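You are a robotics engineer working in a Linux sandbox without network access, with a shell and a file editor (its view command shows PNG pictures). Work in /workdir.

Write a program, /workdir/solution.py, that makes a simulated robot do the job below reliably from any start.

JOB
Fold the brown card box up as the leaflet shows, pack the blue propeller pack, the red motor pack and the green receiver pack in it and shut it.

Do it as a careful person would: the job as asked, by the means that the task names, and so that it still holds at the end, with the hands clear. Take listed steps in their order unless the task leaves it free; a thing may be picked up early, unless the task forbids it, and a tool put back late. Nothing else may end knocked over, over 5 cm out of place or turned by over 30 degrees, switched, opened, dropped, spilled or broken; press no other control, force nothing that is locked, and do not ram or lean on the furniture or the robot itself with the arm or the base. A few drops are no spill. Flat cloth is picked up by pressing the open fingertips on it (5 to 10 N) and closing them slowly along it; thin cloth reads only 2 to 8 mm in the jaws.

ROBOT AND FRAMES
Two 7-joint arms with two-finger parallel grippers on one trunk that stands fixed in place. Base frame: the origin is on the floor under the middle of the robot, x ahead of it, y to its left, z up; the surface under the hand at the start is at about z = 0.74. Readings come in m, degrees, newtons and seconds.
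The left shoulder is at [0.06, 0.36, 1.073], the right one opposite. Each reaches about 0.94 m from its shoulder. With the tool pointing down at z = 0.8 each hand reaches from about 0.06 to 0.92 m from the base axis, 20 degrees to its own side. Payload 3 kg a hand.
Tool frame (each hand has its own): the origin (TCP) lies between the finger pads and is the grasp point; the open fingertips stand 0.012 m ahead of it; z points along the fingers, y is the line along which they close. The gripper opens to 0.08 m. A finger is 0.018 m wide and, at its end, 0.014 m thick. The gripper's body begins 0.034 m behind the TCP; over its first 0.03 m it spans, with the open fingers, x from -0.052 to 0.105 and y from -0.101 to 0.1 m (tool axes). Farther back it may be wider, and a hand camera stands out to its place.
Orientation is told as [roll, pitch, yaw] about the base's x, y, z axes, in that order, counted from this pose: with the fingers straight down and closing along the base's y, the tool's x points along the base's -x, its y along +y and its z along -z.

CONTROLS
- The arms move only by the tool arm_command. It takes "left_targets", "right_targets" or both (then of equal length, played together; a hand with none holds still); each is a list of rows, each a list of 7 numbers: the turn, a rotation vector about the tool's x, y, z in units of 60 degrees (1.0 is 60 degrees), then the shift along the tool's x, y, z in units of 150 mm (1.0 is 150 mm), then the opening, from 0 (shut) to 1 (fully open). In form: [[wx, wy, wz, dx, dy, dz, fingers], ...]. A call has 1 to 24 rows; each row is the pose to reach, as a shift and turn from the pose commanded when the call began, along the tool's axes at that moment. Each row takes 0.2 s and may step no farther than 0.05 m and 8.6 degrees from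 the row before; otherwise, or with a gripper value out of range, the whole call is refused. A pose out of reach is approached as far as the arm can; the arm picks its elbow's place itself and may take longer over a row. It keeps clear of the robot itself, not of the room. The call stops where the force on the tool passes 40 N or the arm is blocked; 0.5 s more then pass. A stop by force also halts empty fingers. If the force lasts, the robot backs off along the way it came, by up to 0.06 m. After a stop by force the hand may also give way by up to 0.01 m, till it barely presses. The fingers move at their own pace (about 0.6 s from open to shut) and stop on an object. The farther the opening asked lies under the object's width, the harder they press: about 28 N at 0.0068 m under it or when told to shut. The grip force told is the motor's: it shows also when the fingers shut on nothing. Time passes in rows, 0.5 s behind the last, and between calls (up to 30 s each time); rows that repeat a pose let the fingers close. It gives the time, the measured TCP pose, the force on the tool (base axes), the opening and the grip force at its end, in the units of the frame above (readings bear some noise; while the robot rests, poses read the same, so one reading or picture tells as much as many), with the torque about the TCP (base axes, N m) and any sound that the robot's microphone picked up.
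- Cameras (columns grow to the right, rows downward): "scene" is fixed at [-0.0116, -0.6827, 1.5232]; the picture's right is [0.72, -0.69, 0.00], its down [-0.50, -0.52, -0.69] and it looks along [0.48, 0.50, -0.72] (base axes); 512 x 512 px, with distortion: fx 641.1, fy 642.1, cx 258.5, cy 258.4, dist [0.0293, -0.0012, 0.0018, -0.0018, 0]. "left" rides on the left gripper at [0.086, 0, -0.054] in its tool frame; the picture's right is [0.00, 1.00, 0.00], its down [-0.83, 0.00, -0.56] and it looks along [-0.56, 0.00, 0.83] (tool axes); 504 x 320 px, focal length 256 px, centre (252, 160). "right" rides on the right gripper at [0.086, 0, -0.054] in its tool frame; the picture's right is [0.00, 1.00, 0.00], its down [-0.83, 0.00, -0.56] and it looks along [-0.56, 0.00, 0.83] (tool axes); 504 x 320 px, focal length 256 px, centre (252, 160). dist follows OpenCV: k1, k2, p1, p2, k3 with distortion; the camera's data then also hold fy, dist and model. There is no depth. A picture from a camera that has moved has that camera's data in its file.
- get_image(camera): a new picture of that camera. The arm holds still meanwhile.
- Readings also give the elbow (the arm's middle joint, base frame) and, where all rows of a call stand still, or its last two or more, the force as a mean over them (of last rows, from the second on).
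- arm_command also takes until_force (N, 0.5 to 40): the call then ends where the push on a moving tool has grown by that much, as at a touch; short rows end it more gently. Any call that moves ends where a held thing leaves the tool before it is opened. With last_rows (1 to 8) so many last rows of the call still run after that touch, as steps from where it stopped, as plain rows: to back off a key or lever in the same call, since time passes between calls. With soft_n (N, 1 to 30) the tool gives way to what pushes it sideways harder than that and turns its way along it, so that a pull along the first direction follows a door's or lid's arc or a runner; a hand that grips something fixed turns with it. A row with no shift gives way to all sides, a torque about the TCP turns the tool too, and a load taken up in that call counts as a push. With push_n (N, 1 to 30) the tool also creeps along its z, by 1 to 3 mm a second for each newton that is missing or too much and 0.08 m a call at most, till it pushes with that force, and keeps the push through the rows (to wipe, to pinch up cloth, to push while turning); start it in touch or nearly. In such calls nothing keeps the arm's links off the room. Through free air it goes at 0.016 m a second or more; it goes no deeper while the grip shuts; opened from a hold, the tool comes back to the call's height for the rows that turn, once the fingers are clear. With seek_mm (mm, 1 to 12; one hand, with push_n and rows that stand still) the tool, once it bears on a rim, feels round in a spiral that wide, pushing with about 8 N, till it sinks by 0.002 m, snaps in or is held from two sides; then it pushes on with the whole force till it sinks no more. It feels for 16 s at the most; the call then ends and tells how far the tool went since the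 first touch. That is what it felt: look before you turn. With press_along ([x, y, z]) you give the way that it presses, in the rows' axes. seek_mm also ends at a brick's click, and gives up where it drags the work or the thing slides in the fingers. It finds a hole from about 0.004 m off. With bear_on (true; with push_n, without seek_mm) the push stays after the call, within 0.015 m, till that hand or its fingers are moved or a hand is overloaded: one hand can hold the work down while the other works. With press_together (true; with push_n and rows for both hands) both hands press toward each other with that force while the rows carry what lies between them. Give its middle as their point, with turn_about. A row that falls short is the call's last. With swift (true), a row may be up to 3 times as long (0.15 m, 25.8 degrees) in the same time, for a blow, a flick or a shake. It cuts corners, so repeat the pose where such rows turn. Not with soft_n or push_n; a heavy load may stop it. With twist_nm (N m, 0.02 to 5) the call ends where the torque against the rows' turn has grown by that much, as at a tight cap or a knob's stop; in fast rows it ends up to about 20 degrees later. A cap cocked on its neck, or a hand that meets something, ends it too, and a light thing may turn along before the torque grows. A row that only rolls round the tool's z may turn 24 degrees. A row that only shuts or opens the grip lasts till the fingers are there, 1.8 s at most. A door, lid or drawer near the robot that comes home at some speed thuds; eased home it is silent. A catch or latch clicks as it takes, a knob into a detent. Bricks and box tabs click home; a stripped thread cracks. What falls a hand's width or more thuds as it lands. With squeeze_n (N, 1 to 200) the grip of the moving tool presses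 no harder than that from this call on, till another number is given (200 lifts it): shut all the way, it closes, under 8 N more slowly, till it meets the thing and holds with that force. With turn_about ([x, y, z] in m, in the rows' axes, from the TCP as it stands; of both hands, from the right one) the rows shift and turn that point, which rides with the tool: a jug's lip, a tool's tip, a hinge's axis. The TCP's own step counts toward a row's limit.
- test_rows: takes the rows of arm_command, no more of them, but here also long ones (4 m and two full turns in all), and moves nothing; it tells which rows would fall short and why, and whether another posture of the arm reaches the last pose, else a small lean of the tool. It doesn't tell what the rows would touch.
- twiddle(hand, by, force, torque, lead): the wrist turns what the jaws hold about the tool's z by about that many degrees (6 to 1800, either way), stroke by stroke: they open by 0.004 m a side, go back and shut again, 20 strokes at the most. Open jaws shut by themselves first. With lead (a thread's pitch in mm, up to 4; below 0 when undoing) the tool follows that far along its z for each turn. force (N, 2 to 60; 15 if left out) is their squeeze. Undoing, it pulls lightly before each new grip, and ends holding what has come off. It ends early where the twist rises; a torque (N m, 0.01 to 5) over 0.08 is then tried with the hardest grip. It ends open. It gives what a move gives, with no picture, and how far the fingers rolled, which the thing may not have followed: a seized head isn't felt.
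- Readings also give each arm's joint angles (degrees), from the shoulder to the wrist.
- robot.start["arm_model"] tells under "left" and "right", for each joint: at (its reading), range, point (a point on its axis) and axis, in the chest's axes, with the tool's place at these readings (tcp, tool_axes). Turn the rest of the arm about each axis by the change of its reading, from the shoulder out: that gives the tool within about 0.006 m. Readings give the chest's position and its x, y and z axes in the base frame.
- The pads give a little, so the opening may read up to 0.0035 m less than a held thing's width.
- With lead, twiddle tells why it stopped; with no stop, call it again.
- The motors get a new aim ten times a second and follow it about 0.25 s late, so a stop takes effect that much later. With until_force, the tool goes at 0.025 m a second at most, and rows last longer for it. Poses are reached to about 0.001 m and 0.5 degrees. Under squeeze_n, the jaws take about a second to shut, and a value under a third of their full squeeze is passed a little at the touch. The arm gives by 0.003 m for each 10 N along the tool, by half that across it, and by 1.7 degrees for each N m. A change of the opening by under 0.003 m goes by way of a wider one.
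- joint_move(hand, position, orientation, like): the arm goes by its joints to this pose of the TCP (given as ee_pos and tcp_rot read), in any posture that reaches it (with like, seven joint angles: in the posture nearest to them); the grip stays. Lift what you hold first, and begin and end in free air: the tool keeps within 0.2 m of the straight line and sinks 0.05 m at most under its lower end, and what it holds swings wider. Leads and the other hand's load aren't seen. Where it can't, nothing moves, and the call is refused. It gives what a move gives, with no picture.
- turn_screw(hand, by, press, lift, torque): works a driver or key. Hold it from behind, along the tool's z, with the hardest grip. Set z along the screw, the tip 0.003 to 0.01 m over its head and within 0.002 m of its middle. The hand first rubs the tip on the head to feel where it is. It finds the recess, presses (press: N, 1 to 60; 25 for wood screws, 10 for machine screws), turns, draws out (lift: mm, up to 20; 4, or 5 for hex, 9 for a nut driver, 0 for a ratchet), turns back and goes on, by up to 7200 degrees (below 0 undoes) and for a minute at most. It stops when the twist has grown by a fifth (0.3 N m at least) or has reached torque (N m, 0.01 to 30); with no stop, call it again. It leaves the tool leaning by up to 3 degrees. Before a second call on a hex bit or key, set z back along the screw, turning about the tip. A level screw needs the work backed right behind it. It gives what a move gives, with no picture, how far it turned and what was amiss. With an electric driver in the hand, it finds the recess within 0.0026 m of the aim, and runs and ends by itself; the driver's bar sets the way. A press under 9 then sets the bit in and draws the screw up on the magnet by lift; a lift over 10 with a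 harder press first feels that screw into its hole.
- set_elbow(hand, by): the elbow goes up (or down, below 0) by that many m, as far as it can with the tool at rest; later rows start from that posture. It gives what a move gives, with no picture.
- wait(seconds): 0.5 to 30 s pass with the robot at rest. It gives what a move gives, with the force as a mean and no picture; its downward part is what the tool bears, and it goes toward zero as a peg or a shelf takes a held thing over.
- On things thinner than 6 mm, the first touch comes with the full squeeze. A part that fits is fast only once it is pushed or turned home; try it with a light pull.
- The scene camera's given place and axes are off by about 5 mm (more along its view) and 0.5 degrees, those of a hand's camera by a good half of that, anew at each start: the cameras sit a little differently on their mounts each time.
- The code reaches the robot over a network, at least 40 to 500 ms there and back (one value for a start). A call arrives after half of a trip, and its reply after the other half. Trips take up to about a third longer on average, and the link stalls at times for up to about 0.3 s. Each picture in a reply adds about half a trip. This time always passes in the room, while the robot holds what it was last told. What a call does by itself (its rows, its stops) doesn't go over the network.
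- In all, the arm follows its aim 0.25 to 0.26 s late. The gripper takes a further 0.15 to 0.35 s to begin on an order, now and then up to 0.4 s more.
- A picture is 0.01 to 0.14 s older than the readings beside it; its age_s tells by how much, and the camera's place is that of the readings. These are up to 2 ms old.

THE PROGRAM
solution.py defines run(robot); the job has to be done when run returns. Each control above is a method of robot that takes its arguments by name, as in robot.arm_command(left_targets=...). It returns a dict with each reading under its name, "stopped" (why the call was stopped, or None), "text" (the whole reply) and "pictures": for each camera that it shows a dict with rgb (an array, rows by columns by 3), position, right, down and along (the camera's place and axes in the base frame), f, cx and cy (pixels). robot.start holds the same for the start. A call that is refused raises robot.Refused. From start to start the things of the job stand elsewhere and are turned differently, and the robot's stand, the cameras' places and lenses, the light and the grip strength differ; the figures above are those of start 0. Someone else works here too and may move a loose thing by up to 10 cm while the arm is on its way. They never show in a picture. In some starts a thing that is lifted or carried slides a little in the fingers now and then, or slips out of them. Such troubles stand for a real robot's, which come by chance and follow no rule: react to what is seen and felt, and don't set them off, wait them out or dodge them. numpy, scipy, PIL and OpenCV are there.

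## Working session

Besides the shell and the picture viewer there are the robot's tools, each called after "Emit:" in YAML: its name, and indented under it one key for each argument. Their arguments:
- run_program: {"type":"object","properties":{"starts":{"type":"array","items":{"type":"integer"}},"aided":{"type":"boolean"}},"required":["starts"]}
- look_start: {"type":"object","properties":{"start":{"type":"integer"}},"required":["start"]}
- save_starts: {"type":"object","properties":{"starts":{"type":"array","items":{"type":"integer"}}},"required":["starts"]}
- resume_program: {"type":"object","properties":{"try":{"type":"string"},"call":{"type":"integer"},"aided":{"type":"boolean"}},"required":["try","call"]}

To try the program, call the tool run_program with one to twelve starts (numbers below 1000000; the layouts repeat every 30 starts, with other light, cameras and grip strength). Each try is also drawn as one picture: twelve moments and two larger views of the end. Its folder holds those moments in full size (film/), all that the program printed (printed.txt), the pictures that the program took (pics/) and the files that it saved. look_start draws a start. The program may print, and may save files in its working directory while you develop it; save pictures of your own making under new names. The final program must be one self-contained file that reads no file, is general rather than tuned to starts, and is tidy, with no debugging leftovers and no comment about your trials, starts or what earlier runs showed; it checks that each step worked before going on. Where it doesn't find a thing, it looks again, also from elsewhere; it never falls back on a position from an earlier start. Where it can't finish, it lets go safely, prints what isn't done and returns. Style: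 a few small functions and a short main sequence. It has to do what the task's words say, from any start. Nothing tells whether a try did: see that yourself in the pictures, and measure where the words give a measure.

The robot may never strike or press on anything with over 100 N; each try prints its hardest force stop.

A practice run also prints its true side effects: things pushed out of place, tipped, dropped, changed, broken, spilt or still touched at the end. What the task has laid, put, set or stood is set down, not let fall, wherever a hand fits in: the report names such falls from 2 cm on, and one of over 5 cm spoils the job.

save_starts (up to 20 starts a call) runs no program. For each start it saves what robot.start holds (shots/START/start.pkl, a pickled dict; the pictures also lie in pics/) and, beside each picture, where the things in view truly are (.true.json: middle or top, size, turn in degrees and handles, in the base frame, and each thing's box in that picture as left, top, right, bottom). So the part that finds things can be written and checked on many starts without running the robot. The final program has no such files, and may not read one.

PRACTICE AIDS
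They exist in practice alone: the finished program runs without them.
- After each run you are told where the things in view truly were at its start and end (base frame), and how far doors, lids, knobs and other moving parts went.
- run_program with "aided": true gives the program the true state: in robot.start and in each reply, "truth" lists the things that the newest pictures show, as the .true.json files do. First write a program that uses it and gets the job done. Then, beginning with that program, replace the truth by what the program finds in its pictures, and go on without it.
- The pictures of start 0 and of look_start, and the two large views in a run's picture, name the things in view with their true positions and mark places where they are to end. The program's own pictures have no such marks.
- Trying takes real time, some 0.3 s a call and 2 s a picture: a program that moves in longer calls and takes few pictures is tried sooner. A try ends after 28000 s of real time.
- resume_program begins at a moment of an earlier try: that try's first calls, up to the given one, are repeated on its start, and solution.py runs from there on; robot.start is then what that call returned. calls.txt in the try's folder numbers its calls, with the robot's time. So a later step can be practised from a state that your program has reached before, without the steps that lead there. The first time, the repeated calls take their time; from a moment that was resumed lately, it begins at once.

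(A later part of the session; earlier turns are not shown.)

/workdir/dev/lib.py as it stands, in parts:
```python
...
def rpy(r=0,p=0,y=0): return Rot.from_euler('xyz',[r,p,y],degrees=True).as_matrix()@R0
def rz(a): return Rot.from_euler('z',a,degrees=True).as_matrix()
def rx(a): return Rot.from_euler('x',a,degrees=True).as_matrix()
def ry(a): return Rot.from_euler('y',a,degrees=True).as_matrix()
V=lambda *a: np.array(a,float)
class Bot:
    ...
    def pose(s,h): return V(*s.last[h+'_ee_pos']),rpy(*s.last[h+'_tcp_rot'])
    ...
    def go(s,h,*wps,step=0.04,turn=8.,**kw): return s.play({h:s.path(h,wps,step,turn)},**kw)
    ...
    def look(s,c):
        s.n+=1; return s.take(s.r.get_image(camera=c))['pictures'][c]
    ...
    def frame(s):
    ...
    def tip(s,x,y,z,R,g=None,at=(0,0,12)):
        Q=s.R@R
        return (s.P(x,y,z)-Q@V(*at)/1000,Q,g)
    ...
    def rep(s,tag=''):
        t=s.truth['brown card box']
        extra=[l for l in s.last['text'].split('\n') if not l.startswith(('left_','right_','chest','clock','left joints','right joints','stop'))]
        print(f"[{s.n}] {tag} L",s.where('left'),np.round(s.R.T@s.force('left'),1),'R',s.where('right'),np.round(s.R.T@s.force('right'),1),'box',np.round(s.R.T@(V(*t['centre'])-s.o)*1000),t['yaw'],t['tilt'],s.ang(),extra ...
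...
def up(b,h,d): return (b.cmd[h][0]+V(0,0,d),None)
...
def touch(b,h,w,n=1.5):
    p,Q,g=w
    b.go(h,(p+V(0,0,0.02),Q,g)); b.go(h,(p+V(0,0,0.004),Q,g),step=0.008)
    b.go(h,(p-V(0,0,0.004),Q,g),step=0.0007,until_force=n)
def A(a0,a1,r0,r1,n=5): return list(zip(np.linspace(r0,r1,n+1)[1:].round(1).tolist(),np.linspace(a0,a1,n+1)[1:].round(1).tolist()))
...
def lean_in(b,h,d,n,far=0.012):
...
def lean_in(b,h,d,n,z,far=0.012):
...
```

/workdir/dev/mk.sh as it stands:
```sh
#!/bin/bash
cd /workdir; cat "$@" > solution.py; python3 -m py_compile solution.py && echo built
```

View /workdir/runs/038_start0/film.png

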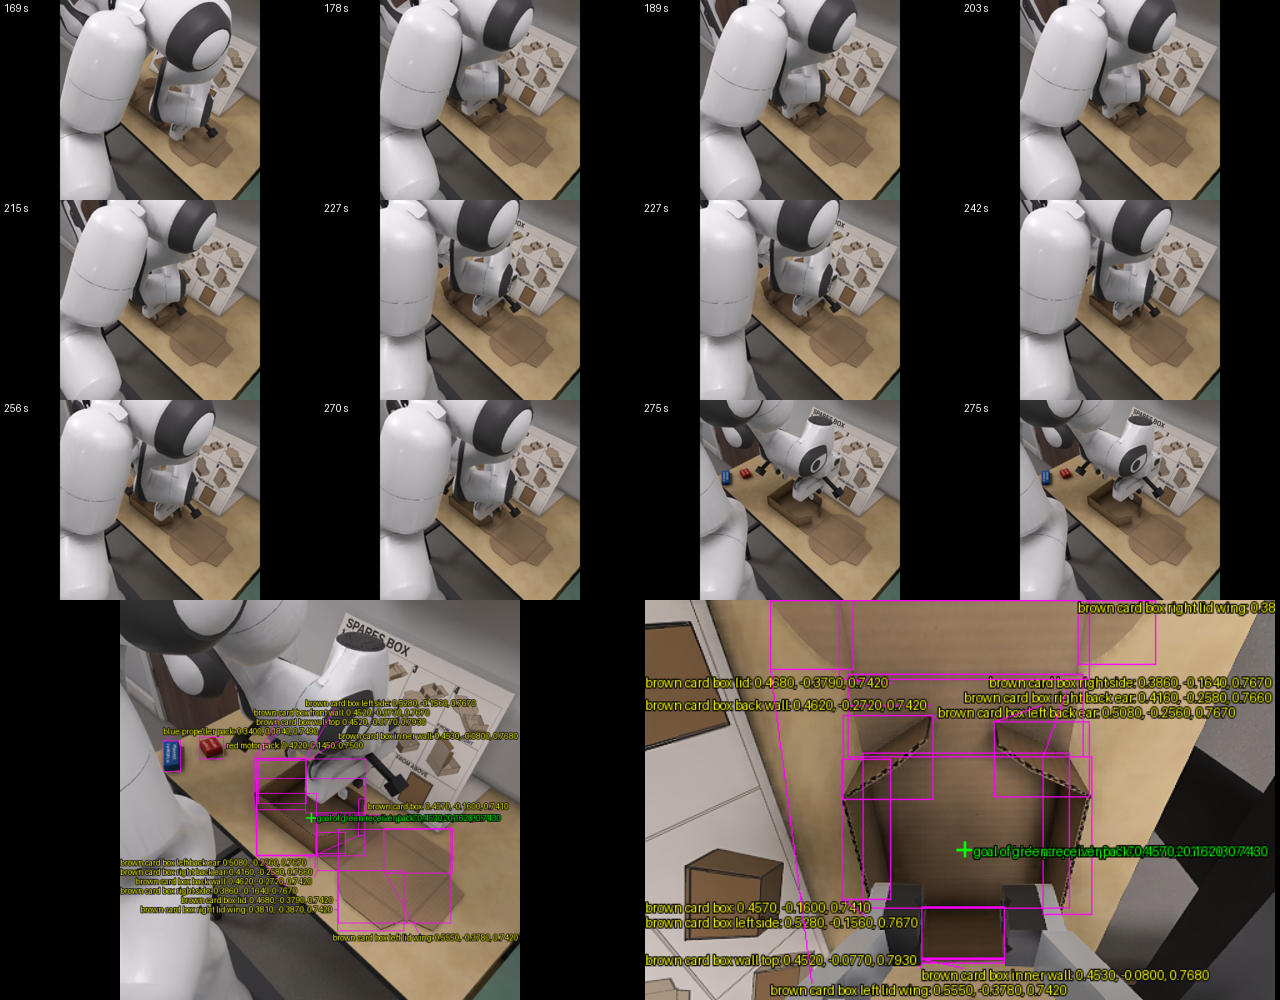

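```bash
cd /workdir; cat runs/038_start0/printed.txt | cut -c1-260; ls runs/038_start0/pics start0/pics; cat dev/vis.py; cat dev/mont.py
```

```text
[3] start L [ -0.9 228.4 111.3] [-0.1  0.2 -0.3] R [   1.  -181.2   96.5] [-0.5  0.1  0.4] box [ 0. -0.  2.] -179.0 0 rbe=72 rfe=71 lfe=70 lbe=70 
[9] bear L [  0.9 215.3  99. ] [-0.  -0.1 -0.1] R [ -0.5 -40.4   3.4] [-4.2 -2.1 20. ] box [0. 1. 1.] -179.0 0 rbe=72 rfe=71 lfe=70 rs=71 lbe=70 ls=63 
[13] table L [  1.5 208.7   0.4] [ 0.2 -0.2 -0.2] R [ -0.3 -40.3   3.4] [-4.  -2.1 23.1] box [0. 1. 1.] -178.0 0 rbe=72 rfe=71 lfe=70 rs=71 lbe=70 ls=63 
[15] lean L [  1.1 207.4   0.9] [ 0.4 -0.1 -0.4] R [ -0.3 -40.3   3.4] [-3.9 -2.  21.6] box [0. 1. 1.] -178.0 0 rbe=72 rfe=71 lfe=70 rs=71 lbe=70 ls=63 
[16] lean L [  1.2 204.7   1.4] [ 0.1  0.1 -0.1] R [ -0.2 -40.3   3.4] [-4.  -2.3 21.3] box [0. 1. 1.] -178.0 0 rbe=72 rfe=71 lfe=70 rs=71 lbe=70 ls=63 
[17] lean L [  1.6 203.    0.8] [ 0.  -0.3 -0.2] R [ -0.2 -40.3   3.4] [-3.9 -2.4 21.4] box [0. 1. 1.] -178.0 0 rbe=72 rfe=71 lfe=70 rs=71 lbe=70 ls=63 
[18] lean L [  1.5 202.4   0.8] [-0.3  3.3  0.3] R [ -0.2 -40.2   3.4] [-4.2 -2.3 20.8] box [0. 1. 1.] -178.0 0 rbe=72 rfe=71 lfe=70 rs=71 lbe=70 ls=63 
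[19] lean L [  1.5 202.4   0.8] [0.2 3.5 0.2] R [ -0.2 -40.3   3.4] [-3.9 -2.3 21.4] box [0. 1. 1.] -178.0 0 rbe=72 rfe=70 lfe=70 rs=71 lbe=70 ls=63 
[20] lean L [  1.4 202.4   1.4] [ 0.   6.4 -0.1] R [ -0.1 -40.3   3.4] [-3.4 -2.2 21.4] box [0. 1. 1.] -178.0 0 rbe=72 rfe=70 lfe=70 rs=71 lbe=70 ls=63 
[21] polar (55.0, 52.0) L [  1.8 178.9  46.6] [-0.8  6.6  5.7] R [  0.  -40.8   3.4] [-4.  -3.2 21.5] box [ 1. -0.  1.] -179.0 0 rbe=72 iw=15 wt=41 rfe=70 lfe=70 rs=71 lbe=70 ls=63 
[22] regrip L [  0.1 199.7   8.5] [-1.8  6.8  1.9] R [  0.1 -40.8   3.3] [-3.9 -2.9 21.2] box [ 1. -0.  1.] -178.0 0 rbe=72 iw=2 wt=17 rfe=70 lfe=70 rs=71 lbe=70 ls=63 
[23] up L [  0.  152.3  68.3] [-0.   1.5 -0.3] R [  0.2 -40.7   3.3] [-3.7 -2.3 20.7] box [ 1. -0.  1.] -178.0 0 rbe=72 iw=12 wt=39 fw=28 rfe=70 lfe=70 rs=71 lbe=70 ls=63 
[24] up L [-0.9 58.5 79.4] [1.1 0.9 2.1] R [  0.3 -40.7   3.3] [-3.6 -2.7 20.6] box [ 1. -0.  1.] -178.0 0 rbe=72 iw=10 wt=34 fw=95 rfe=108 lfe=110 rs=71 lbe=70 ls=65 
[25] released L [ -0.3 183.7  79.9] [ 0.5  0.1 -0. ] R [  0.3 -40.6   3.3] [-3.4 -2.5 21. ] box [ 1. -0.  1.] -178.0 0 rbe=72 iw=3 wt=19 fw=46 rfe=71 lfe=70 rs=71 lbe=70 ls=65 
[32] ears 61 L [  0.4 186.6  81.1] [-0.1  0.2  0.1] R [  0.8 -97.2  59.9] [-0.9 -1.4  5. ] box [ 1. -0.  1.] -178.0 0 rbe=72 iw=3 wt=19 fw=47 rfe=70 lfe=70 rs=70 lbe=69 ls=66 
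[33] ears 58 L [ -0.4 179.   85.3] [-0.1  0.4  0.4] R [  0.5 -96.1  57.7] [-0.5 -1.8  6.1] box [ 1. -0.  1.] -178.0 0 rbe=73 iw=3 wt=20 fw=51 rfe=77 lfe=73 rs=76 lbe=69 ls=71 
[34] ears 54.5 L [  0.9 169.6  89. ] [0.1 0.1 0.2] R [  1.2 -97.   54.7] [-1.1 -1.   6.2] box [ 1. -0.  1.] -178.0 0 rbe=72 iw=3 wt=20 fw=57 rfe=82 lfe=79 rs=81 lbe=68 ls=77 
[35] ears 50.5 L [  0.5 159.8  92. ] [-0.   0.4  0.1] R [  0.9 -96.5  50.2] [-0.9 -1.7  7.1] box [ 1. -0.  2.] -178.0 0 rbe=72 iw=4 wt=21 fw=62 rfe=86 lfe=84 rs=87 lbe=69 ls=83 
[36] ears 47.5 L [ -0.2 150.6  93.3] [-0.1  0.2  0.1] R [  1.2 -97.2  47.3] [-1.4 -2.2  8.8] box [ 1. -1.  2.] -179.0 0 rbe=71 iw=4 wt=21 fw=66 rfe=87 lfe=86 rs=88 lbe=68 ls=85 
[37] ears 45 L [  0.1 140.4  93.6] [-0.3  0.4  0.7] R [  0.8 -97.2  44.8] [ 0.8 -2.   7.8] box [ 1. -1.  1.] -179.0 0 rbe=71 iw=4 wt=22 fw=72 rfe=89 lfe=88 rs=91 lbe=68 ls=89 
[38] bear L [  0.2 140.6  93.8] [-0.2  0.8  0.1] R [  1.  -97.3  43.2] [-0.5 -3.  11.9] box [ 1. -1.  2.] -179.0 0 rbe=71 iw=4 wt=22 fw=72 rfe=89 lfe=88 rs=92 lbe=68 ls=90 
[39] roll [60. 89.] 0.06 L [  0.6 104.7  88.2] [1.2 1.2 1.1] R [  0.9 -97.4  43.1] [-1.  -3.3 12.8] box [ 1. -1.  2.] -178.0 0 rbe=71 iw=8 wt=30 fw=90 rfe=90 lfe=90 rs=92 lbe=67 ls=90 
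[40] roll [41. 78.] 0.06 L [-0.9 86.  78. ] [0.7 2.3 1.4] R [  1.1 -97.6  43. ] [-2.8 -4.4 13.7] box [ 1. -1.  2.] -178.0 1 rbe=71 iw=13 wt=50 fw=90 rfe=90 lfe=90 rs=92 lbe=67 ls=90 
[41] roll [23 60] 0.0596 L [-0.5 67.2 61.6] [0.9 1.7 1.7] R [  1.1 -97.1  43.1] [-2.4 -3.6 13.8] box [ 1. -1.  1.] -178.0 0 rbe=71 iw=16 wt=68 fw=90 rfe=90 lfe=90 rs=92 lbe=67 ls=90 
[42] in (38, 49, 0, 97) 0.059 L [-0.6 67.2 50.1] [ 0.  -0.   2.8] R [  1.2 -97.1  43.1] [-2.6 -2.7 13.9] box [ 1. -0.  1.] -178.0 0 rbe=71 iw=26 wt=72 fw=90 rfe=90 lfe=90 rs=92 lbe=67 ls=90 
[43] in (41, 42, 0, 95) 0.0539 L [-0.5 67.4 43.7] [-0.6 -0.5  2.9] R [  1.1 -97.   43.1] [-2.4 -2.9 14. ] box [ 1. -0.  1.] -178.0 0 rbe=71 iw=34 wt=74 fw=89 rfe=90 lfe=90 rs=92 lbe=67 ls=90 
[44] in (47.5, 33.5, 8, 93) 0.0482 L [ 0.1 71.4 37.9] [0.6 0.7 3.5] R [  1.  -97.6  42.9] [-3.  -4.9 14. ] box [ 1. -0.  1.] -178.0 0 rbe=70 iw=33 wt=90 fw=87 rfe=90 lfe=90 rs=92 lbe=66 ls=90 
[45] in (55.5, 28, 16, 91) 0.0416 L [ 1.6 74.5 39.4] [-1.6 11.4 15.1] R [   1.  -100.1   42. ] [ -2.4 -13.6  14.6] box [ 1. -0.  1.] -178.0 0 rbe=66 iw=37 wt=90 fw=87 rfe=90 lfe=90 rs=92 lbe=62 ls=92 
[46] in (64.5, 26, 22, 89) 0.0333 L [ 2.8 76.5 40.7] [-1.7 13.9 20. ] R [   1.8 -101.    41.1] [ -0.9 -16.8  13.4] box [ 1. -0.  1.] -178.0 0 rbe=65 iw=42 wt=90 fw=87 rfe=90 lfe=90 rs=92 lbe=61 ls=92 
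[47] in (69, 27, 22, 88) 0.0281 L [ 2.5 79.6 37.7] [ 0.1 12.4 13.8] R [   2.  -101.    41.3] [ -1.2 -16.5  14.2] box [1. 1. 1.] -178.0 0 rbe=65 iw=56 wt=89 fw=88 rfe=90 lfe=90 rs=92 lbe=60 ls=92 
[48] in (78, 30, 22, 88, 0) 0.0199 L [ 1.7 84.  36.4] [0.  6.8 8.6] R [  1.9 -99.7  41.7] [ -0.8 -11.7  14. ] box [2. 2. 1.] -178.0 0 rbe=65 iw=66 wt=94 fw=90 rfe=90 lfe=90 rs=92 lbe=60 ls=92 
[49] in (78, 30, 22, 88, 0) 0.0198 L [ 1.6 84.1 36.4] [-0.1  7.   8.8] R [  2.  -99.7  41.7] [ -0.5 -11.3  13.8] box [2. 2. 1.] -178.0 0 rbe=64 iw=67 wt=93 fw=90 rfe=90 lfe=90 rs=92 lbe=60 ls=92 
[50] in (78, 30, 16, 88, 0) 0.0166 L [ 1.2 84.  37.1] [ 0.   4.7 12.9] R [  2.3 -97.9  41.9] [ 0.6 -5.1 13.1] box [2. 3. 1.] -178.0 0 rbe=66 iw=84 wt=80 fw=90 rfe=90 lfe=90 rs=92 lbe=62 ls=91 
[51] in (78, 29, 10, 88, 0) 0.0113 L [ 1.6 85.  37.8] [-2.  11.2 20.5] R [  2.3 -97.7  41.9] [ 0.6 -5.  14.5] box [2. 2. 1.] -178.0 0 rbe=67 iw=106 wt=69 fw=91 rfe=91 lfe=91 rs=92 lbe=62 ls=91 
[52] in (78, 27, 0, 88, 0) 0.009 L [ 1.9 84.3 36.4] [-3.3 13.4 24.6] R [  2.3 -97.8  41.9] [ 0.9 -5.  14.4] box [2. 2. 1.] -178.0 0 rbe=67 iw=107 wt=73 fw=90 rfe=90 lfe=90 rs=92 lbe=62 ls=91 
[53] seat L [ 2.  84.  35.7] [-3.5 14.1 26.3] R [  2.3 -97.9  41.9] [ 1.  -5.2 13.6] box [2. 2. 1.] -178.0 0 rbe=67 iw=101 wt=80 fw=90 rfe=90 lfe=90 rs=92 lbe=62 ls=91 ['heard: click, click']
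[55] open L [-0.8 80.9 25.1] [-0.8  3.5  6.7] R [  2.2 -98.   42. ] [ 0.2 -4.9 13.8] box [2. 2. 2.] -178.0 0 rbe=67 iw=99 wt=80 fw=90 rfe=90 lfe=90 rs=92 lbe=62 ls=91 
[57] up L [ -0.6  84.5 119.2] [-0.3  0.1 -0.6] R [  2.3 -98.1  42. ] [ 1.  -4.8 12.8] box [1. 2. 2.] -178.0 1 rbe=66 iw=99 wt=80 fw=90 rfe=90 lfe=90 rs=92 lbe=62 ls=91 
[61] end L [ -0.5  84.5 119.1] [ 0.   0.1 -0. ] R [  1.3 -97.2 138.4] [-0.1  0.3  0. ] box [-2.  6.  1.] -177.0 0 rbe=63 iw=99 wt=80 fw=90 rs=92 lbe=58 ls=91 
runs/038_start0/pics:
127_left.json
127_left.png
129_left.json
129_left.png
130_right.json
130_right.png
138_left.json
138_left.png
158_right.json
158_right.png
188_left.json
188_left.png
192_left.json
192_left.png
194_right.json
194_right.png
195_left.json
195_left.png
196_scene.json
196_scene.png

start0/pics:
000_left.json
000_left.png
000_right.json
000_right.png
000_scene.json
000_scene.png
import numpy as np, cv2, json
from PIL import Image
def load(f):
    c=json.load(open(f.replace('.png','.json')))
    c={k:(np.array(v) if isinstance(v,list) else v) for k,v in c.items()}
    c['rgb']=np.array(Image.open(f).convert('RGB')); return c
def project(c,P):
    d=np.asarray(P)-c['position']; z=d@c['along']; x=d@c['right']/z; y=d@c['down']/z
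    if 'dist' in c:
        k1,k2,p1,p2,k3=c['dist']; r=x*x+y*y; q=1+k1*r+k2*r*r+k3*r**3
        x,y=x*q+2*p1*x*y+p2*(r+2*x*x),y*q+p1*(r+2*y*y)+2*p2*x*y
    return np.stack([c['cx']+c['f']*x,c['cy']+c.get('fy',c['f'])*y],-1),z
def top(c,o,yaw,xr,yr,res,z):
    # picture: up=+x, left=+y
    xs=np.arange(xr[1],xr[0],-res); ys=np.arange(yr[1],yr[0],-res)
    X,Y=np.meshgrid(xs,ys,indexing='ij'); a=np.radians(yaw)
    P=np.stack([o[0]+X*np.cos(a)-Y*np.sin(a),o[1]+X*np.sin(a)+Y*np.cos(a),0*X+z],-1)
    uv,zz=project(c,P); uv[zz<0.01]=-10
    return cv2.remap(c['rgb'],uv[...,0].astype('f4'),uv[...,1].astype('f4'),cv2.INTER_CUBIC)
import sys
from PIL import Image, ImageDraw
# usage: mont.py out cols scale files...
out,cols,sc=sys.argv[1],int(sys.argv[2]),float(sys.argv[3]); fs=sys.argv[4:]
ims=[]
for f in fs:
    im=Image.open(f).convert('RGB')
    if ('_left' in f or '_right' in f): im=im.rotate(180)
    im=im.resize((int(im.width*sc),int(im.height*sc)),Image.LANCZOS)
    ImageDraw.Draw(im).text((3,3),f.split('/')[-1],fill=(255,255,0))
    ims.append(im)
w=max(i.width for i in ims);h=max(i.height for i in ims)
W=Image.new('RGB',(w*cols,h*((len(ims)+cols-1)//cols)))
for i,im in enumerate(ims): W.paste(im,((i%cols)*w,(i//cols)*h))
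W.save(out)
```

```bash
cd /workdir; ls pics | head -30; ls runs; cat shots/0/pics/*scene*.true.json 2>/dev/null | head -c 5000; ls shots/0 shots/0/pics
```

```text
m.png
r0.png
s0.png
003_start0
004_start0
005_start0
006_start0
007_start0
008_start0
009_start0
010_start0
011_start0
012_start0
013_start0
014_start0
015_start0
016_start0
017_start0
018_start0
019_start0
020_start0
021_start0
022_start0
023_start0
024_start0
025_start0
026_start0
027_start0
028_start0
029_start0
030_start0
031_start0
032_start0
033_start0
034_start0
035_start0
036_start0
037_start0
038_start0
{"time_s": 0.0, "things": [{"name": "brown card box", "centre": [0.48, -0.162, 0.741], "size": [0.143, 0.173, 0.003], "yaw": -178.0, "tilt": 0, "foot_top_z": [0.74, 0.743], "box": [187, 219, 323, 320]}, {"name": "blue propeller pack", "centre": [0.34, 0.184, 0.749], "size": [0.084, 0.034, 0.018], "yaw": -122.0, "tilt": 0, "foot_top_z": [0.74, 0.758], "box": [55, 180, 77, 219]}, {"name": "brown card box inside", "top": [0.48, -0.164, 0.743], "size": [0.116, 0.136], "yaw": -178.0}, {"name": "red motor pack", "centre": [0.422, 0.145, 0.75], "size": [0.044, 0.04, 0.02], "yaw": 77.0, "tilt": 0, "foot_top_z": [0.74, 0.76], "box": [101, 175, 132, 203]}, {"name": "green receiver pack", "centre": [0.606, 0.153, 0.748], "size": [0.058, 0.034, 0.017], "yaw": 20.0, "tilt": 0, "foot_top_z": [0.74, 0.757], "box": [177, 132, 207, 159]}, {"name": "box leaflet", "centre": [0.699, -0.17, 0.873], "size": [0.42, 0.193, 0.265], "yaw": -90.0, "tilt": 0, "foot_top_z": [0.74, 1.005], "box": [228, 56, 506, 300]}, {"name": "brown card box left side", "centre": [0.577, -0.159, 0.741], "moves": "turns", "axis": [0.04, -1.0, 0.0], "pivot": [0.551, -0.16, 0.741], "now": -0.0, "shut_open": [90.0, 0.0], "box": [250, 206, 341, 268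]}, {"name": "brown card box left back ear", "centre": [0.581, -0.27, 0.741], "handles": [[0.571, -0.293, 0.741]], "moves": "turns", "axis": [-1.0, -0.04, 0.0], "pivot": [0.58, -0.242, 0.741], "now": 0.0, "shut_open": [90.0, 0.0], "box": [323, 253, 365, 287]}, {"name": "brown card box back wall", "centre": [0.484, -0.274, 0.741], "moves": "turns", "axis": [-1.0, -0.04, 0.0], "pivot": [0.483, -0.249, 0.741], "now": -0.0, "shut_open": [90.0, 0.0], "box": [263, 270, 348, 339]}, {"name": "brown card box left front ear", "centre": [0.573, -0.046, 0.741], "handles": [[0.561, -0.024, 0.741]], "moves": "turns", "axis": [1.0, 0.04, 0.0], "pivot": [0.574, -0.076, 0.741], "now": -0.0, "shut_open": [90.0, 0.0], "box": [228, 193, 268, 219]}, {"name": "brown card box inner wall", "centre": [0.473, 0.007, 0.741], "handles": [[0.473, 0.024, 0.741]], "moves": "turns", "axis": [1.0, 0.04, 0.0], "pivot": [0.474, -0.018, 0.741], "now": 0.0, "shut_open": [90.0, 0.0], "box": [149, 192, 225, 243]}, {"name": "brown card box front wall", "centre": [0.476, -0.05, 0.741], "moves": "turns", "axis": [1.0, 0.04, 0.0], "pivot": [0.477, -0.076, 0.741], "now": -0.0, "shut_open": [90.0, 0.0], "box": [166, 204, 248, 262]}, {"name": "brown card box right side", "centre": [0.383, -0.166, 0.741], "moves": "turns", "axis": [-0.04, 1.0, 0.0], "pivot": [0.408, -0.165, 0.741], "now": -0.0, "shut_open": [90.0, 0.0], "box": [164, 262, 261, 338]}, {"name": "brown card box wall top", "centre": [0.475, -0.021, 0.741], "moves": "turns", "axis": [1.0, 0.04, 0.0], "pivot": [0.475, -0.025, 0.741], "now": -0.0, "shut_open": [90.0, 0.0], "box": [166, 204, 227, 245]}, {"name": "brown card box right back ear", "centre": [0.387, -0.277, 0.741], "handles": [[0.392, -0.299, 0.741]], "moves": "turns", "axis": [-1.0, -0.04, 0.0],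 "pivot": [0.385, -0.249, 0.741], "now": 0.0, "shut_open": [90.0, 0.0], "box": [239, 319, 288, 356]}, {"name": "brown card box left lid wing", "centre": [0.575, -0.382, 0.741], "handles": [[0.59, -0.393, 0.741]], "moves": "turns", "axis": [0.04, -1.0, 0.0], "pivot": [0.555, -0.379, 0.741], "now": 0.0, "shut_open": [90.0, 0.0], "box": [349, 286, 434, 344]}]}shots/0:
pics
start.pkl

shots/0/pics:
000_left.json
000_left.png
000_left.true.json
000_right.json
000_right.png
000_right.true.json
000_scene.json
000_scene.png
000_scene.true.json
```

```bash
cd /workdir; python3 dev/mont.py /tmp/m.png 2 1.3 runs/038_start0/pics/194_right.png runs/038_start0/pics/195_left.png runs/038_start0/pics/196_scene.png runs/038_start0/pics/188_left.png; cat dev/kin.py; cat parts.py
```

```text
import numpy as np, pickle
from scipy.spatial.transform import Rotation as Rot
M=pickle.load(open('/workdir/shots/0/start.pkl','rb'))['arm_model']
CH=np.array([0,0,1.073])
def fk(h,q):
    m=M[h]; R=np.eye(3); t=np.zeros(3); P=[];A=[]
    for i in range(7):
        p=R@np.array(m['point'][i])+t; a=R@np.array(m['axis'][i]); a/=np.linalg.norm(a); P.append(p+CH);A.append(a)
        Q=Rot.from_rotvec(a*np.radians(q[i]-m['at'][i])).as_matrix(); R=Q@R; t=Q@(t-p)+p
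    return R@np.array(m['tcp'])+t+CH, R@np.array(m['tool_axes']).T, np.array(P), np.array(A)
def ik(h,p,R,q0=None,it=60):
    m=M[h]; q=np.array(m['at'] if q0 is None else q0,float); lo,hi=np.array(m['range']).T
    for _ in range(it):
        x,Q,P,A=fk(h,q)
        e=np.r_[p-x,0.3*Rot.from_matrix(R@Q.T).as_rotvec()]
        J=np.vstack([np.cross(A,x-P).T,0.3*A.T]); Ji=J.T@np.linalg.inv(J@J.T+1e-4*np.eye(6))
        n=np.zeros(7); n[2]=-np.radians(q[2]-10)*0.2; n[4]=-np.radians(q[4])*0.1
        d=Ji@e+(np.eye(7)-Ji@J)@n; d*=min(1,0.3/max(abs(d).max(),1e-9))
        q=np.clip(q+np.degrees(d),lo,hi)
        if np.linalg.norm(e)<2e-4 and abs(d).max()<2e-3: break
    return q,np.linalg.norm(e)
def spheres(h,q,g=1.):
    x,R,P,A=fk(h,q); S=[]
    def add(n,pts,r): S.extend((n,p,r) for p in pts)
    L=lambda a,b,n: np.linspace(a,b,n)
    T=lambda *v: x+R@np.array(v)/1000
    for z in(-46,-70,-90):
        for xx in(-18,18): add('hand',L(T(xx,-90,z),T(xx,90,z),13),0.013)
    add('cam',[T(86,0,-56)],0.023); add('cam',L(T(30,0,-90),T(80,0,-62),5),0.008)
    for s in(-1,1):
        add('finger',L(T(0,s*(7+40*g),4),T(0,s*(16+40*g),-30),5),0.009)
    add('l7',L(T(0,0,-115),T(0,0,-255),7),0.046); add('l7',[T(0,-60,-128),T(0,60,-128)],0.028)
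    W=P[5]; a=A[5]
    add('l6',L(W,T(0,0,-207),3),0.05); add('l6',L(W-a*0.02,W+a*0.085,4),0.05)
    E=P[3]; u=(W-E)/np.linalg.norm(W-E)
    add('l5',L(W+a*0.085,W+a*0.07-A[4]*np.sign(A[4]@u)*0.16,5),0.04); add('l5',L(W-A[4]*np.sign(A[4]@u)*0.17,W-A[4]*np.sign(A[4]@u)*0.36,6),0.06)
    add('elbow',L(E-A[3]*0.06,E+A[3]*0.06,3),0.06)
    return S
def clear(Sa,Sb):
    a=np.array([s[1] for s in Sa]);b=np.array([s[1] for s in Sb])
    d=np.linalg.norm(a[:,None]-b[None],axis=2)-np.array([s[2] for s in Sa])[:,None]-np.array([s[2] for s in Sb])[None]
    i,j=np.unravel_index(d.argmin(),d.shape); return round(d.min()*1000),Sa[i][0],Sb[j][0]
if __name__=='__main__':
    np.set_printoptions(precision=3,suppress=True)
    print(fk('left',[24.0, 44.1, 19.1, 112.6, -7.2, 15.5, -43.9])[0],[0.5094, -0.0898, 0.7568])
    for h,q in(('left',[24.0, 44.1, 19.1, 112.6, -7.2, 15.5, -43.9]),('right',[25.6, 17.9, -5.1, 166.6, -18.0, -4.4, 36.5])):
        x,R,P,A=fk(h,q); print(x,A[5],ik(h,x,R))
import json,glob,numpy as np
al={}
for s in range(30):
    for c in ['scene','left','right']:
        for t in json.load(open(f'/workdir/shots/{s}/pics/000_{c}.true.json'))['things']:
            al.setdefault(s,{})[t['name']]=t
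acc={}
for s,a in al.items():
    b=a['brown card box']; c=np.array(b['centre']); 
    y=np.radians(b['yaw'])
    R=np.array([[np.cos(y),-np.sin(y),0],[np.sin(y),np.cos(y),0],[0,0,1]])
    for n,t in a.items():
        if 'pivot' in t:
            d=acc.setdefault(n,{})
            for k in ['centre','pivot']: d.setdefault(k,[]).append(R.T@(np.array(t[k])-c))
            d.setdefault('axis',[]).append(R.T@np.array(t['axis']))
            if 'handles' in t: d.setdefault('handle',[]).append(R.T@(np.array(t['handles'][0])-c))
            d.setdefault('so',[]).append(t['shut_open']+[t['now']])
np.set_printoptions(precision=1,suppress=True)
for n,d in acc.items():
    print(n[15:].ljust(16),len(d['so']),{k:(np.mean(v,0)*(1000 if k not in('so','axis') else 1)) for k,v in d.items()})
for s in al:
    a=al[s]
    print(s,[(a[n]['centre'][:2],a[n]['yaw']) for n in ['brown card box','box leaflet'] if n in a],[(n[:1],a[n]['centre'][:2],a[n]['yaw']) for n in a if 'pack' in n], [(n,a[n]['centre']) for n in a if 'carton' in n or 'switch' in n][:2])
```

View /tmp/m.png

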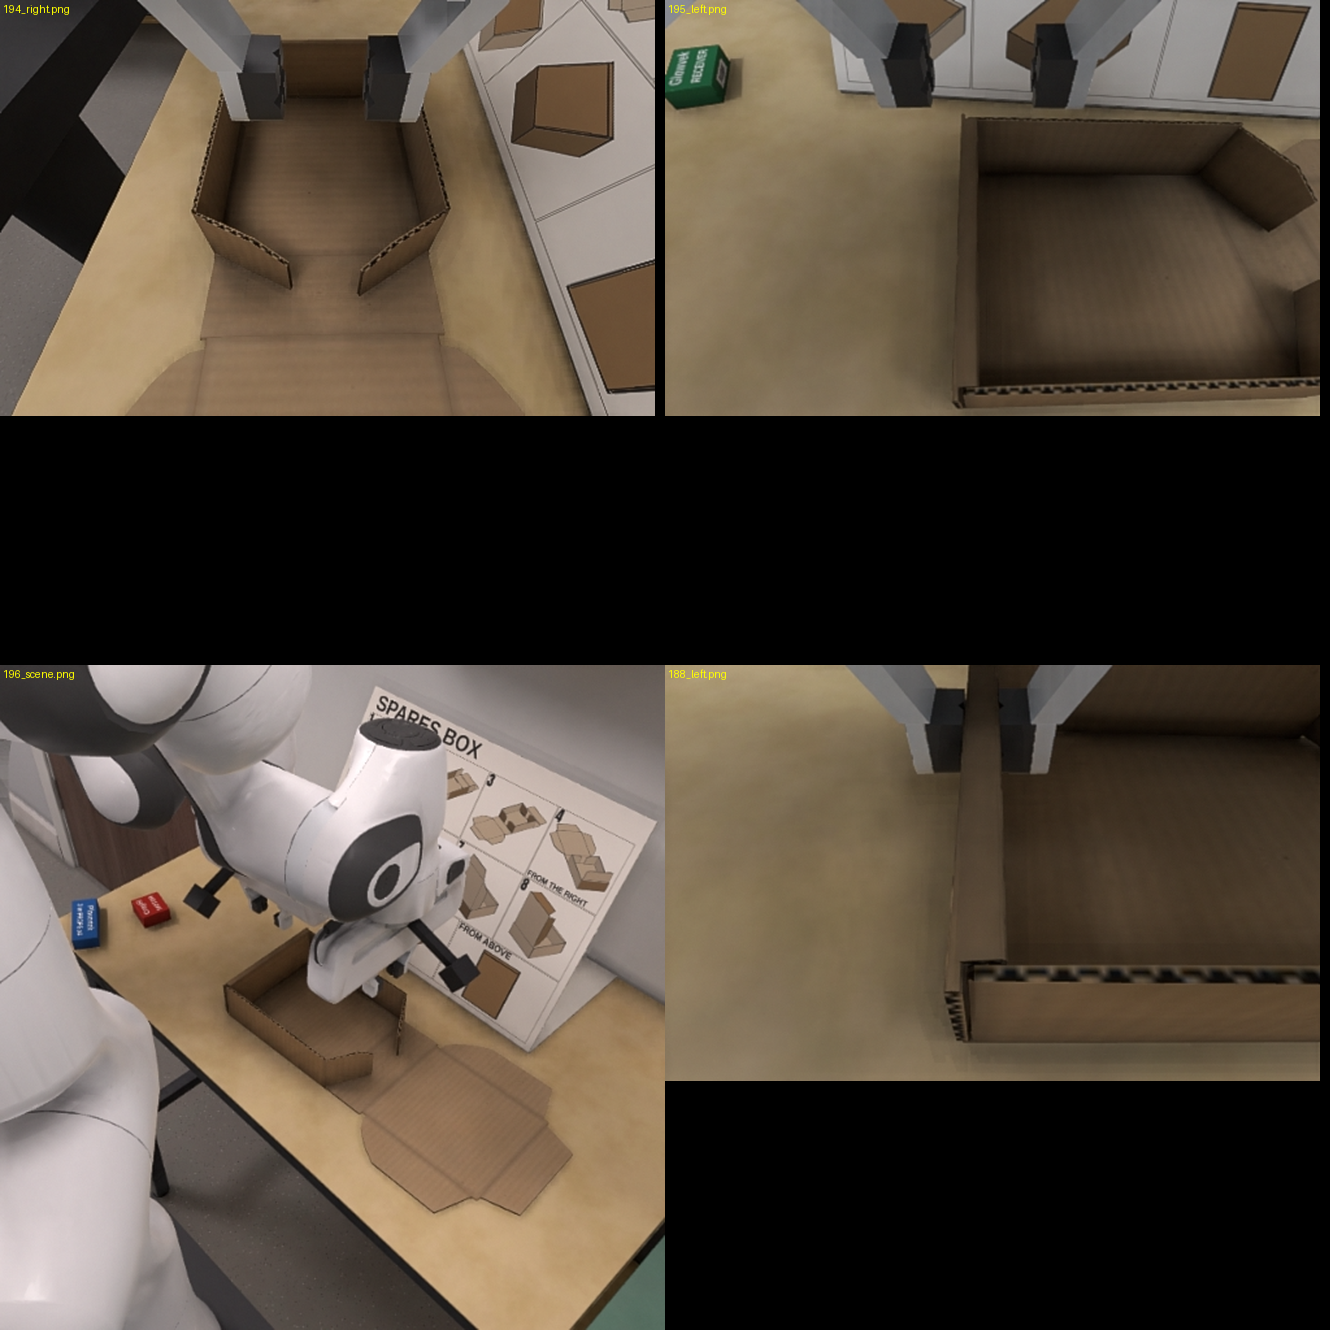

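```bash
cd /workdir; python3 parts.py | cut -c1-230
```

```text
left side        30 {'centre': array([-97. ,  -0.3,   0. ]), 'pivot': array([-71.5,  -0.2,   0. ]), 'axis': array([-0.,  1.,  0.]), 'so': array([90.,  0.,  0.])}
left back ear    30 {'centre': array([-97.3, 111.4,   0. ]), 'pivot': array([-98.,  83.,   0.]), 'axis': array([1., 0., 0.]), 'handle': array([-87.2, 133.5,   0. ]), 'so': array([90.,  0.,  0.])}
back wall        30 {'centre': array([ -0.3, 112.3,   0. ]), 'pivot': array([-0.3, 86.6,  0. ]), 'axis': array([1., 0., 0.]), 'so': array([90.,  0.,  0.])}
left front ear   22 {'centre': array([ -96.7, -112.6,    0. ]), 'pivot': array([-97.5, -83.5,   0. ]), 'axis': array([-1., -0.,  0.]), 'handle': array([ -86.4, -135.5,    0. ]), 'so': array([90.,  0.,  0.])}
inner wall       15 {'centre': array([   0.4, -169.6,    0. ]), 'pivot': array([   0.4, -144.4,    0. ]), 'axis': array([-1., -0.,  0.]), 'handle': array([   0.7, -186.6,    0. ]), 'so': array([90.,  0.,  0.])}
front wall       22 {'centre': array([   0.4, -112.3,    0. ]), 'pivot': array([  0.2, -86.6,   0. ]), 'axis': array([-1., -0.,  0.]), 'so': array([90.,  0.,  0.])}
right side       19 {'centre': array([97.1,  0.2,  0. ]), 'pivot': array([71.5,  0.2,  0. ]), 'axis': array([ 0., -1.,  0.]), 'so': array([90.,  0.,  0.])}
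wall top         17 {'centre': array([   0.5, -141.2,    0. ]), 'pivot': array([   0.5, -137.5,    0. ]), 'axis': array([-1., -0.,  0.]), 'so': array([90.,  0.,  0.])}
right back ear   22 {'centre': array([ 96.7, 111.9,   0. ]), 'pivot': array([97.6, 83.4,  0. ]), 'axis': array([1., 0., 0.]), 'handle': array([ 92.4, 133.9,   0. ]), 'so': array([90.,  0.,  0.])}
left lid wing    19 {'centre': array([-87.2, 222.3,   0. ]), 'pivot': array([-67.5, 219.1,   0. ]), 'axis': array([-0.,  1.,  0.]), 'handle': array([-102.7,  234. ,    0. ]), 'so': array([90.,  0.,  0.])}
                 2 {'centre': array([-339.2, -360.6,  409. ]), 'pivot': array([-341.2, -360.7,  409. ]), 'axis': array([-0.,  1.,  0.]), 'handle': array([-336.3, -360.5,  408. ]), 'so': array([-9.,  9.,  9.])}
right front ear  9 {'centre': array([  97.4, -112.2,    0. ]), 'pivot': array([ 97.9, -82.8,   0. ]), 'axis': array([-1., -0.,  0.]), 'handle': array([  92.8, -135. ,    0. ]), 'so': array([90.,  0.,  0.])}
lid              19 {'centre': array([ -0.6, 219.2,   0. ]), 'pivot': array([ -0.3, 137.5,   0. ]), 'axis': array([1., 0., 0.]), 'so': array([90.,  0.,  0.])}
lid flap         5 {'centre': array([ -1. , 321.6,   0. ]), 'pivot': array([ -1. , 300.4,   0. ]), 'axis': array([1., 0., 0.]), 'handle': array([ -1.4, 335.3,   0. ]), 'so': array([90.,  0.,  0.])}
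right lid wing   8 {'centre': array([ 86.3, 222.7,   0. ]), 'pivot': array([ 66.6, 219.5,   0. ]), 'axis': array([ 0., -1.,  0.]), 'handle': array([101.5, 234.7,   0. ]), 'so': array([90.,  0.,  0.])}
0 [([0.48, -0.162], -178.0), ([0.699, -0.17], -90.0)] [('b', [0.34, 0.184], -122.0), ('r', [0.422, 0.145], 77.0), ('g', [0.606, 0.153], 20.0)] []
1 [([0.411, -0.218], 171.0), ([0.699, -0.22], -90.0)] [('b', [0.533, 0.011], -88.0), ('r', [0.621, 0.11], 74.0), ('g', [0.472, 0.065], -75.0)] [('light switch', [0.786, 0.16, 1.15]), ('bearing carton', [0.733, -0.012, 1.243])]
2 [([0.43, 0.003], 156.0), ([0.699, -0.07], -90.0)] [('b', [0.381, 0.242], 68.0), ('r', [0.475, 0.25], -87.0), ('g', [0.629, 0.213], -129.0)] []
3 [([0.489, -0.171], 156.0), ([0.749, -0.163], -90.0)] [('b', [0.393, 0.143], -132.0), ('r', [0.453, 0.06], -4.0), ('g', [0.548, 0.127], 104.0)] [('label carton', [0.783, -0.225, 1.249]), ('lamp strip carton', [0.783, -0.317, 1.26
4 [([0.468, -0.169], -168.0), ([0.749, -0.22], -90.0)] [('b', [0.471, 0.109], -59.0), ('r', [0.585, 0.13], 164.0), ('g', [0.589, 0.049], 128.0)] [('label carton', [0.783, -0.275, 1.249]), ('lens carton', [0.783, -0.191, 1.247])]
5 [([0.473, -0.14], 179.0), ([0.699, -0.17], -90.0)] [('b', [0.391, 0.129], -26.0), ('r', [0.551, 0.09], -56.0), ('g', [0.579, 0.172], -29.0)] []
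6 [([0.482, -0.015], 162.0), ([0.749, -0.12], -90.0)] [('b', [0.401, 0.175], -174.0), ('r', [0.513, 0.232], 68.0), ('g', [0.673, 0.172], -143.0)] [('lens carton', [0.783, -0.091, 1.247])]
7 [([0.358, -0.147], -169.0), ([0.642, -0.232], -90.0)] [('b', [0.345, 0.102], 32.0), ('r', [0.434, 0.057], -14.0), ('g', [0.55, 0.115], -161.0)] [('label carton', [0.683, -0.225, 1.249])]
8 [([0.467, -0.104], -175.0), ([0.699, -0.12], -90.0)] [('b', [0.387, 0.23], 150.0), ('r', [0.593, 0.15], -180.0), ('g', [0.478, 0.168], 114.0)] [('lamp strip carton', [0.733, -0.267, 1.262]), ('connector carton', [0.733, -0.357, 
9 [([0.502, -0.188], -177.0), ([0.749, -0.27], -90.0)] [('b', [0.666, 0.072], 75.0), ('r', [0.398, 0.059], 99.0), ('g', [0.561, 0.085], -19.0)] [('label carton', [0.783, -0.325, 1.249])]
10 [([0.391, -0.208], -174.0), ([0.635, -0.201], -90.0)] [('b', [0.362, 0.103], 23.0), ('r', [0.542, 0.076], -159.0), ('g', [0.574, 0.143], 0.0)] [('connector carton', [0.683, -0.407, 1.24])]
11 [([0.471, -0.012], 173.0), ([0.749, -0.07], -90.0)] [('b', [0.431, 0.246], 149.0), ('r', [0.523, 0.285], -91.0), ('g', [0.609, 0.233], -31.0)] []
12 [([0.364, -0.151], -167.0), ([0.649, -0.22], -90.0)] [('b', [0.595, 0.117], -24.0), ('r', [0.38, 0.115], 64.0), ('g', [0.476, 0.095], -102.0)] [('label carton', [0.683, -0.275, 1.249])]
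13 [([0.396, -0.158], 173.0), ([0.649, -0.22], -90.0)] [('b', [0.332, 0.1], -175.0), ('r', [0.425, 0.094], 38.0), ('g', [0.537, 0.042], 158.0)] []
14 [([0.474, -0.212], 176.0), ([0.749, -0.22], -90.0)] [('b', [0.404, 0.101], -74.0), ('r', [0.505, 0.095], 60.0), ('g', [0.622, 0.109], -169.0)] []
15 [([0.385, -0.247], 173.0), ([0.649, -0.27], -90.0)] [('b', [0.318, 0.078], 40.0), ('r', [0.305, -0.019], 68.0), ('g', [0.414, 0.064], -136.0)] []
16 [([0.412, -0.127], -180.0), ([0.65, -0.098], -90.0)] [('b', [0.366, 0.161], -96.0), ('r', [0.59, 0.17], 139.0), ('g', [0.495, 0.113], -55.0)] [('connector carton', [0.683, -0.357, 1.24])]
17 [([0.516, -0.153], -176.0), ([0.749, -0.17], -90.0)] [('b', [0.43, 0.125], -120.0), ('r', [0.622, 0.129], 34.0), ('g', [0.541, 0.142], -22.0)] []
18 [([0.354, -0.115], -173.0), ([0.649, -0.17], -90.0)] [('b', [0.585, 0.131], -56.0), ('r', [0.324, 0.141], -162.0), ('g', [0.423, 0.177], 54.0)] []
19 [([0.511, -0.103], -166.0), ([0.799, -0.12], -90.0)] [('b', [0.508, 0.198], -68.0), ('r', [0.62, 0.12], 47.0), ('g', [0.65, 0.224], 140.0)] [('label carton', [0.833, -0.175, 1.249])]
20 [([0.521, -0.066], 177.0), ([0.749, -0.12], -90.0)] [('b', [0.441, 0.222], -28.0), ('r', [0.543, 0.202], 21.0), ('g', [0.697, 0.177], 95.0)] []
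21 [([0.545, -0.087], -173.0), ([0.799, -0.17], -90.0)] [('b', [0.489, 0.167], 72.0), ('r', [0.595, 0.175], -23.0), ('g', [0.718, 0.115], -127.0)] []
22 [([0.466, -0.149], -166.0), ([0.75, -0.248], -90.0)] [('b', [0.423, 0.122], 79.0), ('r', [0.538, 0.129], 14.0), ('g', [0.645, 0.027], 81.0)] [('lens carton', [0.783, -0.191, 1.247])]
23 [([0.401, -0.066], -174.0), ([0.649, -0.12], -90.0)] [('b', [0.322, 0.223], -163.0), ('r', [0.407, 0.179], -102.0), ('g', [0.475, 0.204], 76.0)] [('light switch', [0.736, 0.26, 1.15])]
24 [([0.5, -0.171], 161.0), ([0.749, -0.22], -90.0)] [('b', [0.406, 0.07], 73.0), ('r', [0.489, 0.074], -103.0), ('g', [0.578, 0.103], -74.0)] [('label carton', [0.783, -0.275, 1.249]), ('lens carton', [0.783, -0.191, 1.247])]
25 [([0.498, -0.179], 167.0), ([0.749, -0.22], -90.0)] [('b', [0.423, 0.072], -144.0), ('r', [0.651, 0.061], -60.0), ('g', [0.533, 0.141], -84.0)] []
26 [([0.44, -0.206], 165.0), ([0.699, -0.22], -90.0)] [('b', [0.53, 0.113], -64.0), ('r', [0.627, 0.075], 32.0), ('g', [0.351, 0.115], 41.0)] [('lens carton', [0.733, -0.191, 1.247])]
27 [([0.471, -0.251], -178.0), ([0.699, -0.27], -90.0)] [('b', [0.338, 0.022], -85.0), ('r', [0.464, -0.004], 157.0), ('g', [0.601, -0.003], -120.0)] [('bearing carton', [0.733, -0.062, 1.243]), ('label carton', [0.733, -0.325, 1.
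28 [([0.46, -0.112], 174.0), ([0.751, -0.156], -90.0)] [('b', [0.463, 0.225], 30.0), ('r', [0.473, 0.139], 149.0), ('g', [0.575, 0.101], 113.0)] []
29 [([0.458, -0.207], -174.0), ([0.701, -0.237], -90.0)] [('b', [0.398, 0.103], -32.0), ('r', [0.412, 0.029], -174.0), ('g', [0.527, 0.074], -71.0)] [('label carton', [0.733, -0.275, 1.249]), ('lens carton', [0.733, -0.191, 1.247]
```

```bash
cd /workdir; cat > dev/lib2.py <<'EOF'

def grab_front(b,z=33):
    L='left'
    b.go(L,b.tip(0,83,80,rpy(),0.45)); b.go(L,b.tip(0,83,z,rpy(),0.45),step=0.015)
    b.go(L,(None,None,0),*H); b.rep(f'grab {b.last["left_gripper_width"]} {b.last["left_gripper_force"]}')
def back_ear(b,sx,last=165,z=35,r=36):
    h='right'; Q=rx(10)@rpy(0,0,90)
    def at(a,z=z):
        a=np.radians(a); d=V(-sx*np.sin(a),-np.cos(a)); n=V(sx*np.cos(a),-np.sin(a))
        c=V(sx*71.5,-83.3)+r*d+(1.5+14*abs(n[0])+9*abs(n[1]))*n
        return b.tip(*c,z,Q,0)
    b.go(h,at(35,85)); b.go(h,at(35),step=0.02)
    b.go(h,*[at(a) for a in np.linspace(45,last,13)],*H); b.rep(f'ear {sx}')
    b.go(h,*[at(a) for a in np.linspace(last-15,70,6)],at(70,85)); b.rep('   off')
def wing(b,sx,y=-212,last=163):
    h='right'; Q=lambda l:ry(sx*l)@rpy(0,0,90)
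    F=lambda x,z,w=80,l=3:b.tip(sx*x,y,z,Q(l),w/80,(0,-sx*w/2,12))
    C=lambda r,a,dz=0,w=80:F(67.2+r*np.cos(np.radians(a))+1.5*np.sin(np.radians(a)),1.7+r*np.sin(np.radians(a))-1.5*np.cos(np.radians(a))+dz,w)
    b.go(h,F(115,70))
    touch(b,h,F(115,1)); b.rep('table')
    z=b.pose(h)[0][2]+0.0006; b.go(h,up(b,h,0.0007))
    assert lean_in(b,h,(-sx,0,0),6,z)>5
    p,Qq=b.cmd[h]
    for B in (A(0,16,43.3,43.3,5),A(16,32,43.3,43,4),A(32,50,43,42.5,4)):
        b.go(h,*[(p+b.R@V(sx*(r*np.cos(np.radians(a))-43.3),0,r*np.sin(np.radians(a)))/1000,Qq) for r,a in B],*H); b.rep(f'crack {B[-1]}')
    b.go(h,F(106,26),F(113,14),F(113,7),*H,step=0.008); b.rep('released')
    for B in ([F(106,8),F(102,13),F(97,19)],[F(91,24,70),F(84,27,60),F(76,29,50)]):
        b.go(h,*B,*H,step=0.004); b.rep('up')
    for B in (np.linspace(90,130,5),np.linspace(138,last,4)):
        b.go(h,*[C(31,a,0,50) for a in B],*H,step=0.008); b.rep(f'over {B[-1]}')
    b.go(h,*[C(33,a,0,50) for a in(140,120,100,80)],F(80,70,50),*H,step=0.012); b.rep('off')
def hold_back(b,y=-119):
    L='left'; Q=rpy(0,0,-90)
    b.go(L,b.tip(0,y,90,Q,1)); touch(b,L,b.tip(0,y,3,Q,1))
    b.go(L,*[(None,)]*6,push_n=25,bear_on=True); b.rep('bear')
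EOF
cat > dev/e23.py <<'EOF'
def run(robot):
    b=Bot(robot); L,R='left','right'
    b.look('left'); b.look('right'); b.frame(); b.rep('start')
    assert b.truth['inner wall']['now']>92 and b.truth['wall top']['now']<86
    b.go(R,b.tip(0,-130,120,rpy(0,0,90),0))
    grab_front(b)
    b.look('right')
    back_ear(b,1); back_ear(b,-1)
    b.go(R,b.tip(0,-130,150,rpy(0,0,90),0))
    b.go(L,(b.cmd[L][0]+V(0,0.06,0.001),rz(-b.a)@b.cmd[L][1]),step=0.01); b.look('right'); b.rep('shifted')
    b.go(L,(None,None,0.45),*H); b.go(L,up(b,L,0.06)); b.look('left'); b.look('right'); b.frame(); b.rep('free'); print(b.o,b.a)
    b.go(R,b.tip(0,-260,150,rpy(0,0,90),1)); b.look('right')
    hold_back(b)
    b.look('right'); b.rep('held')
EOF
dev/mk.sh dev/lib.py dev/lib2.py dev/e23.py
```

```text
built
```

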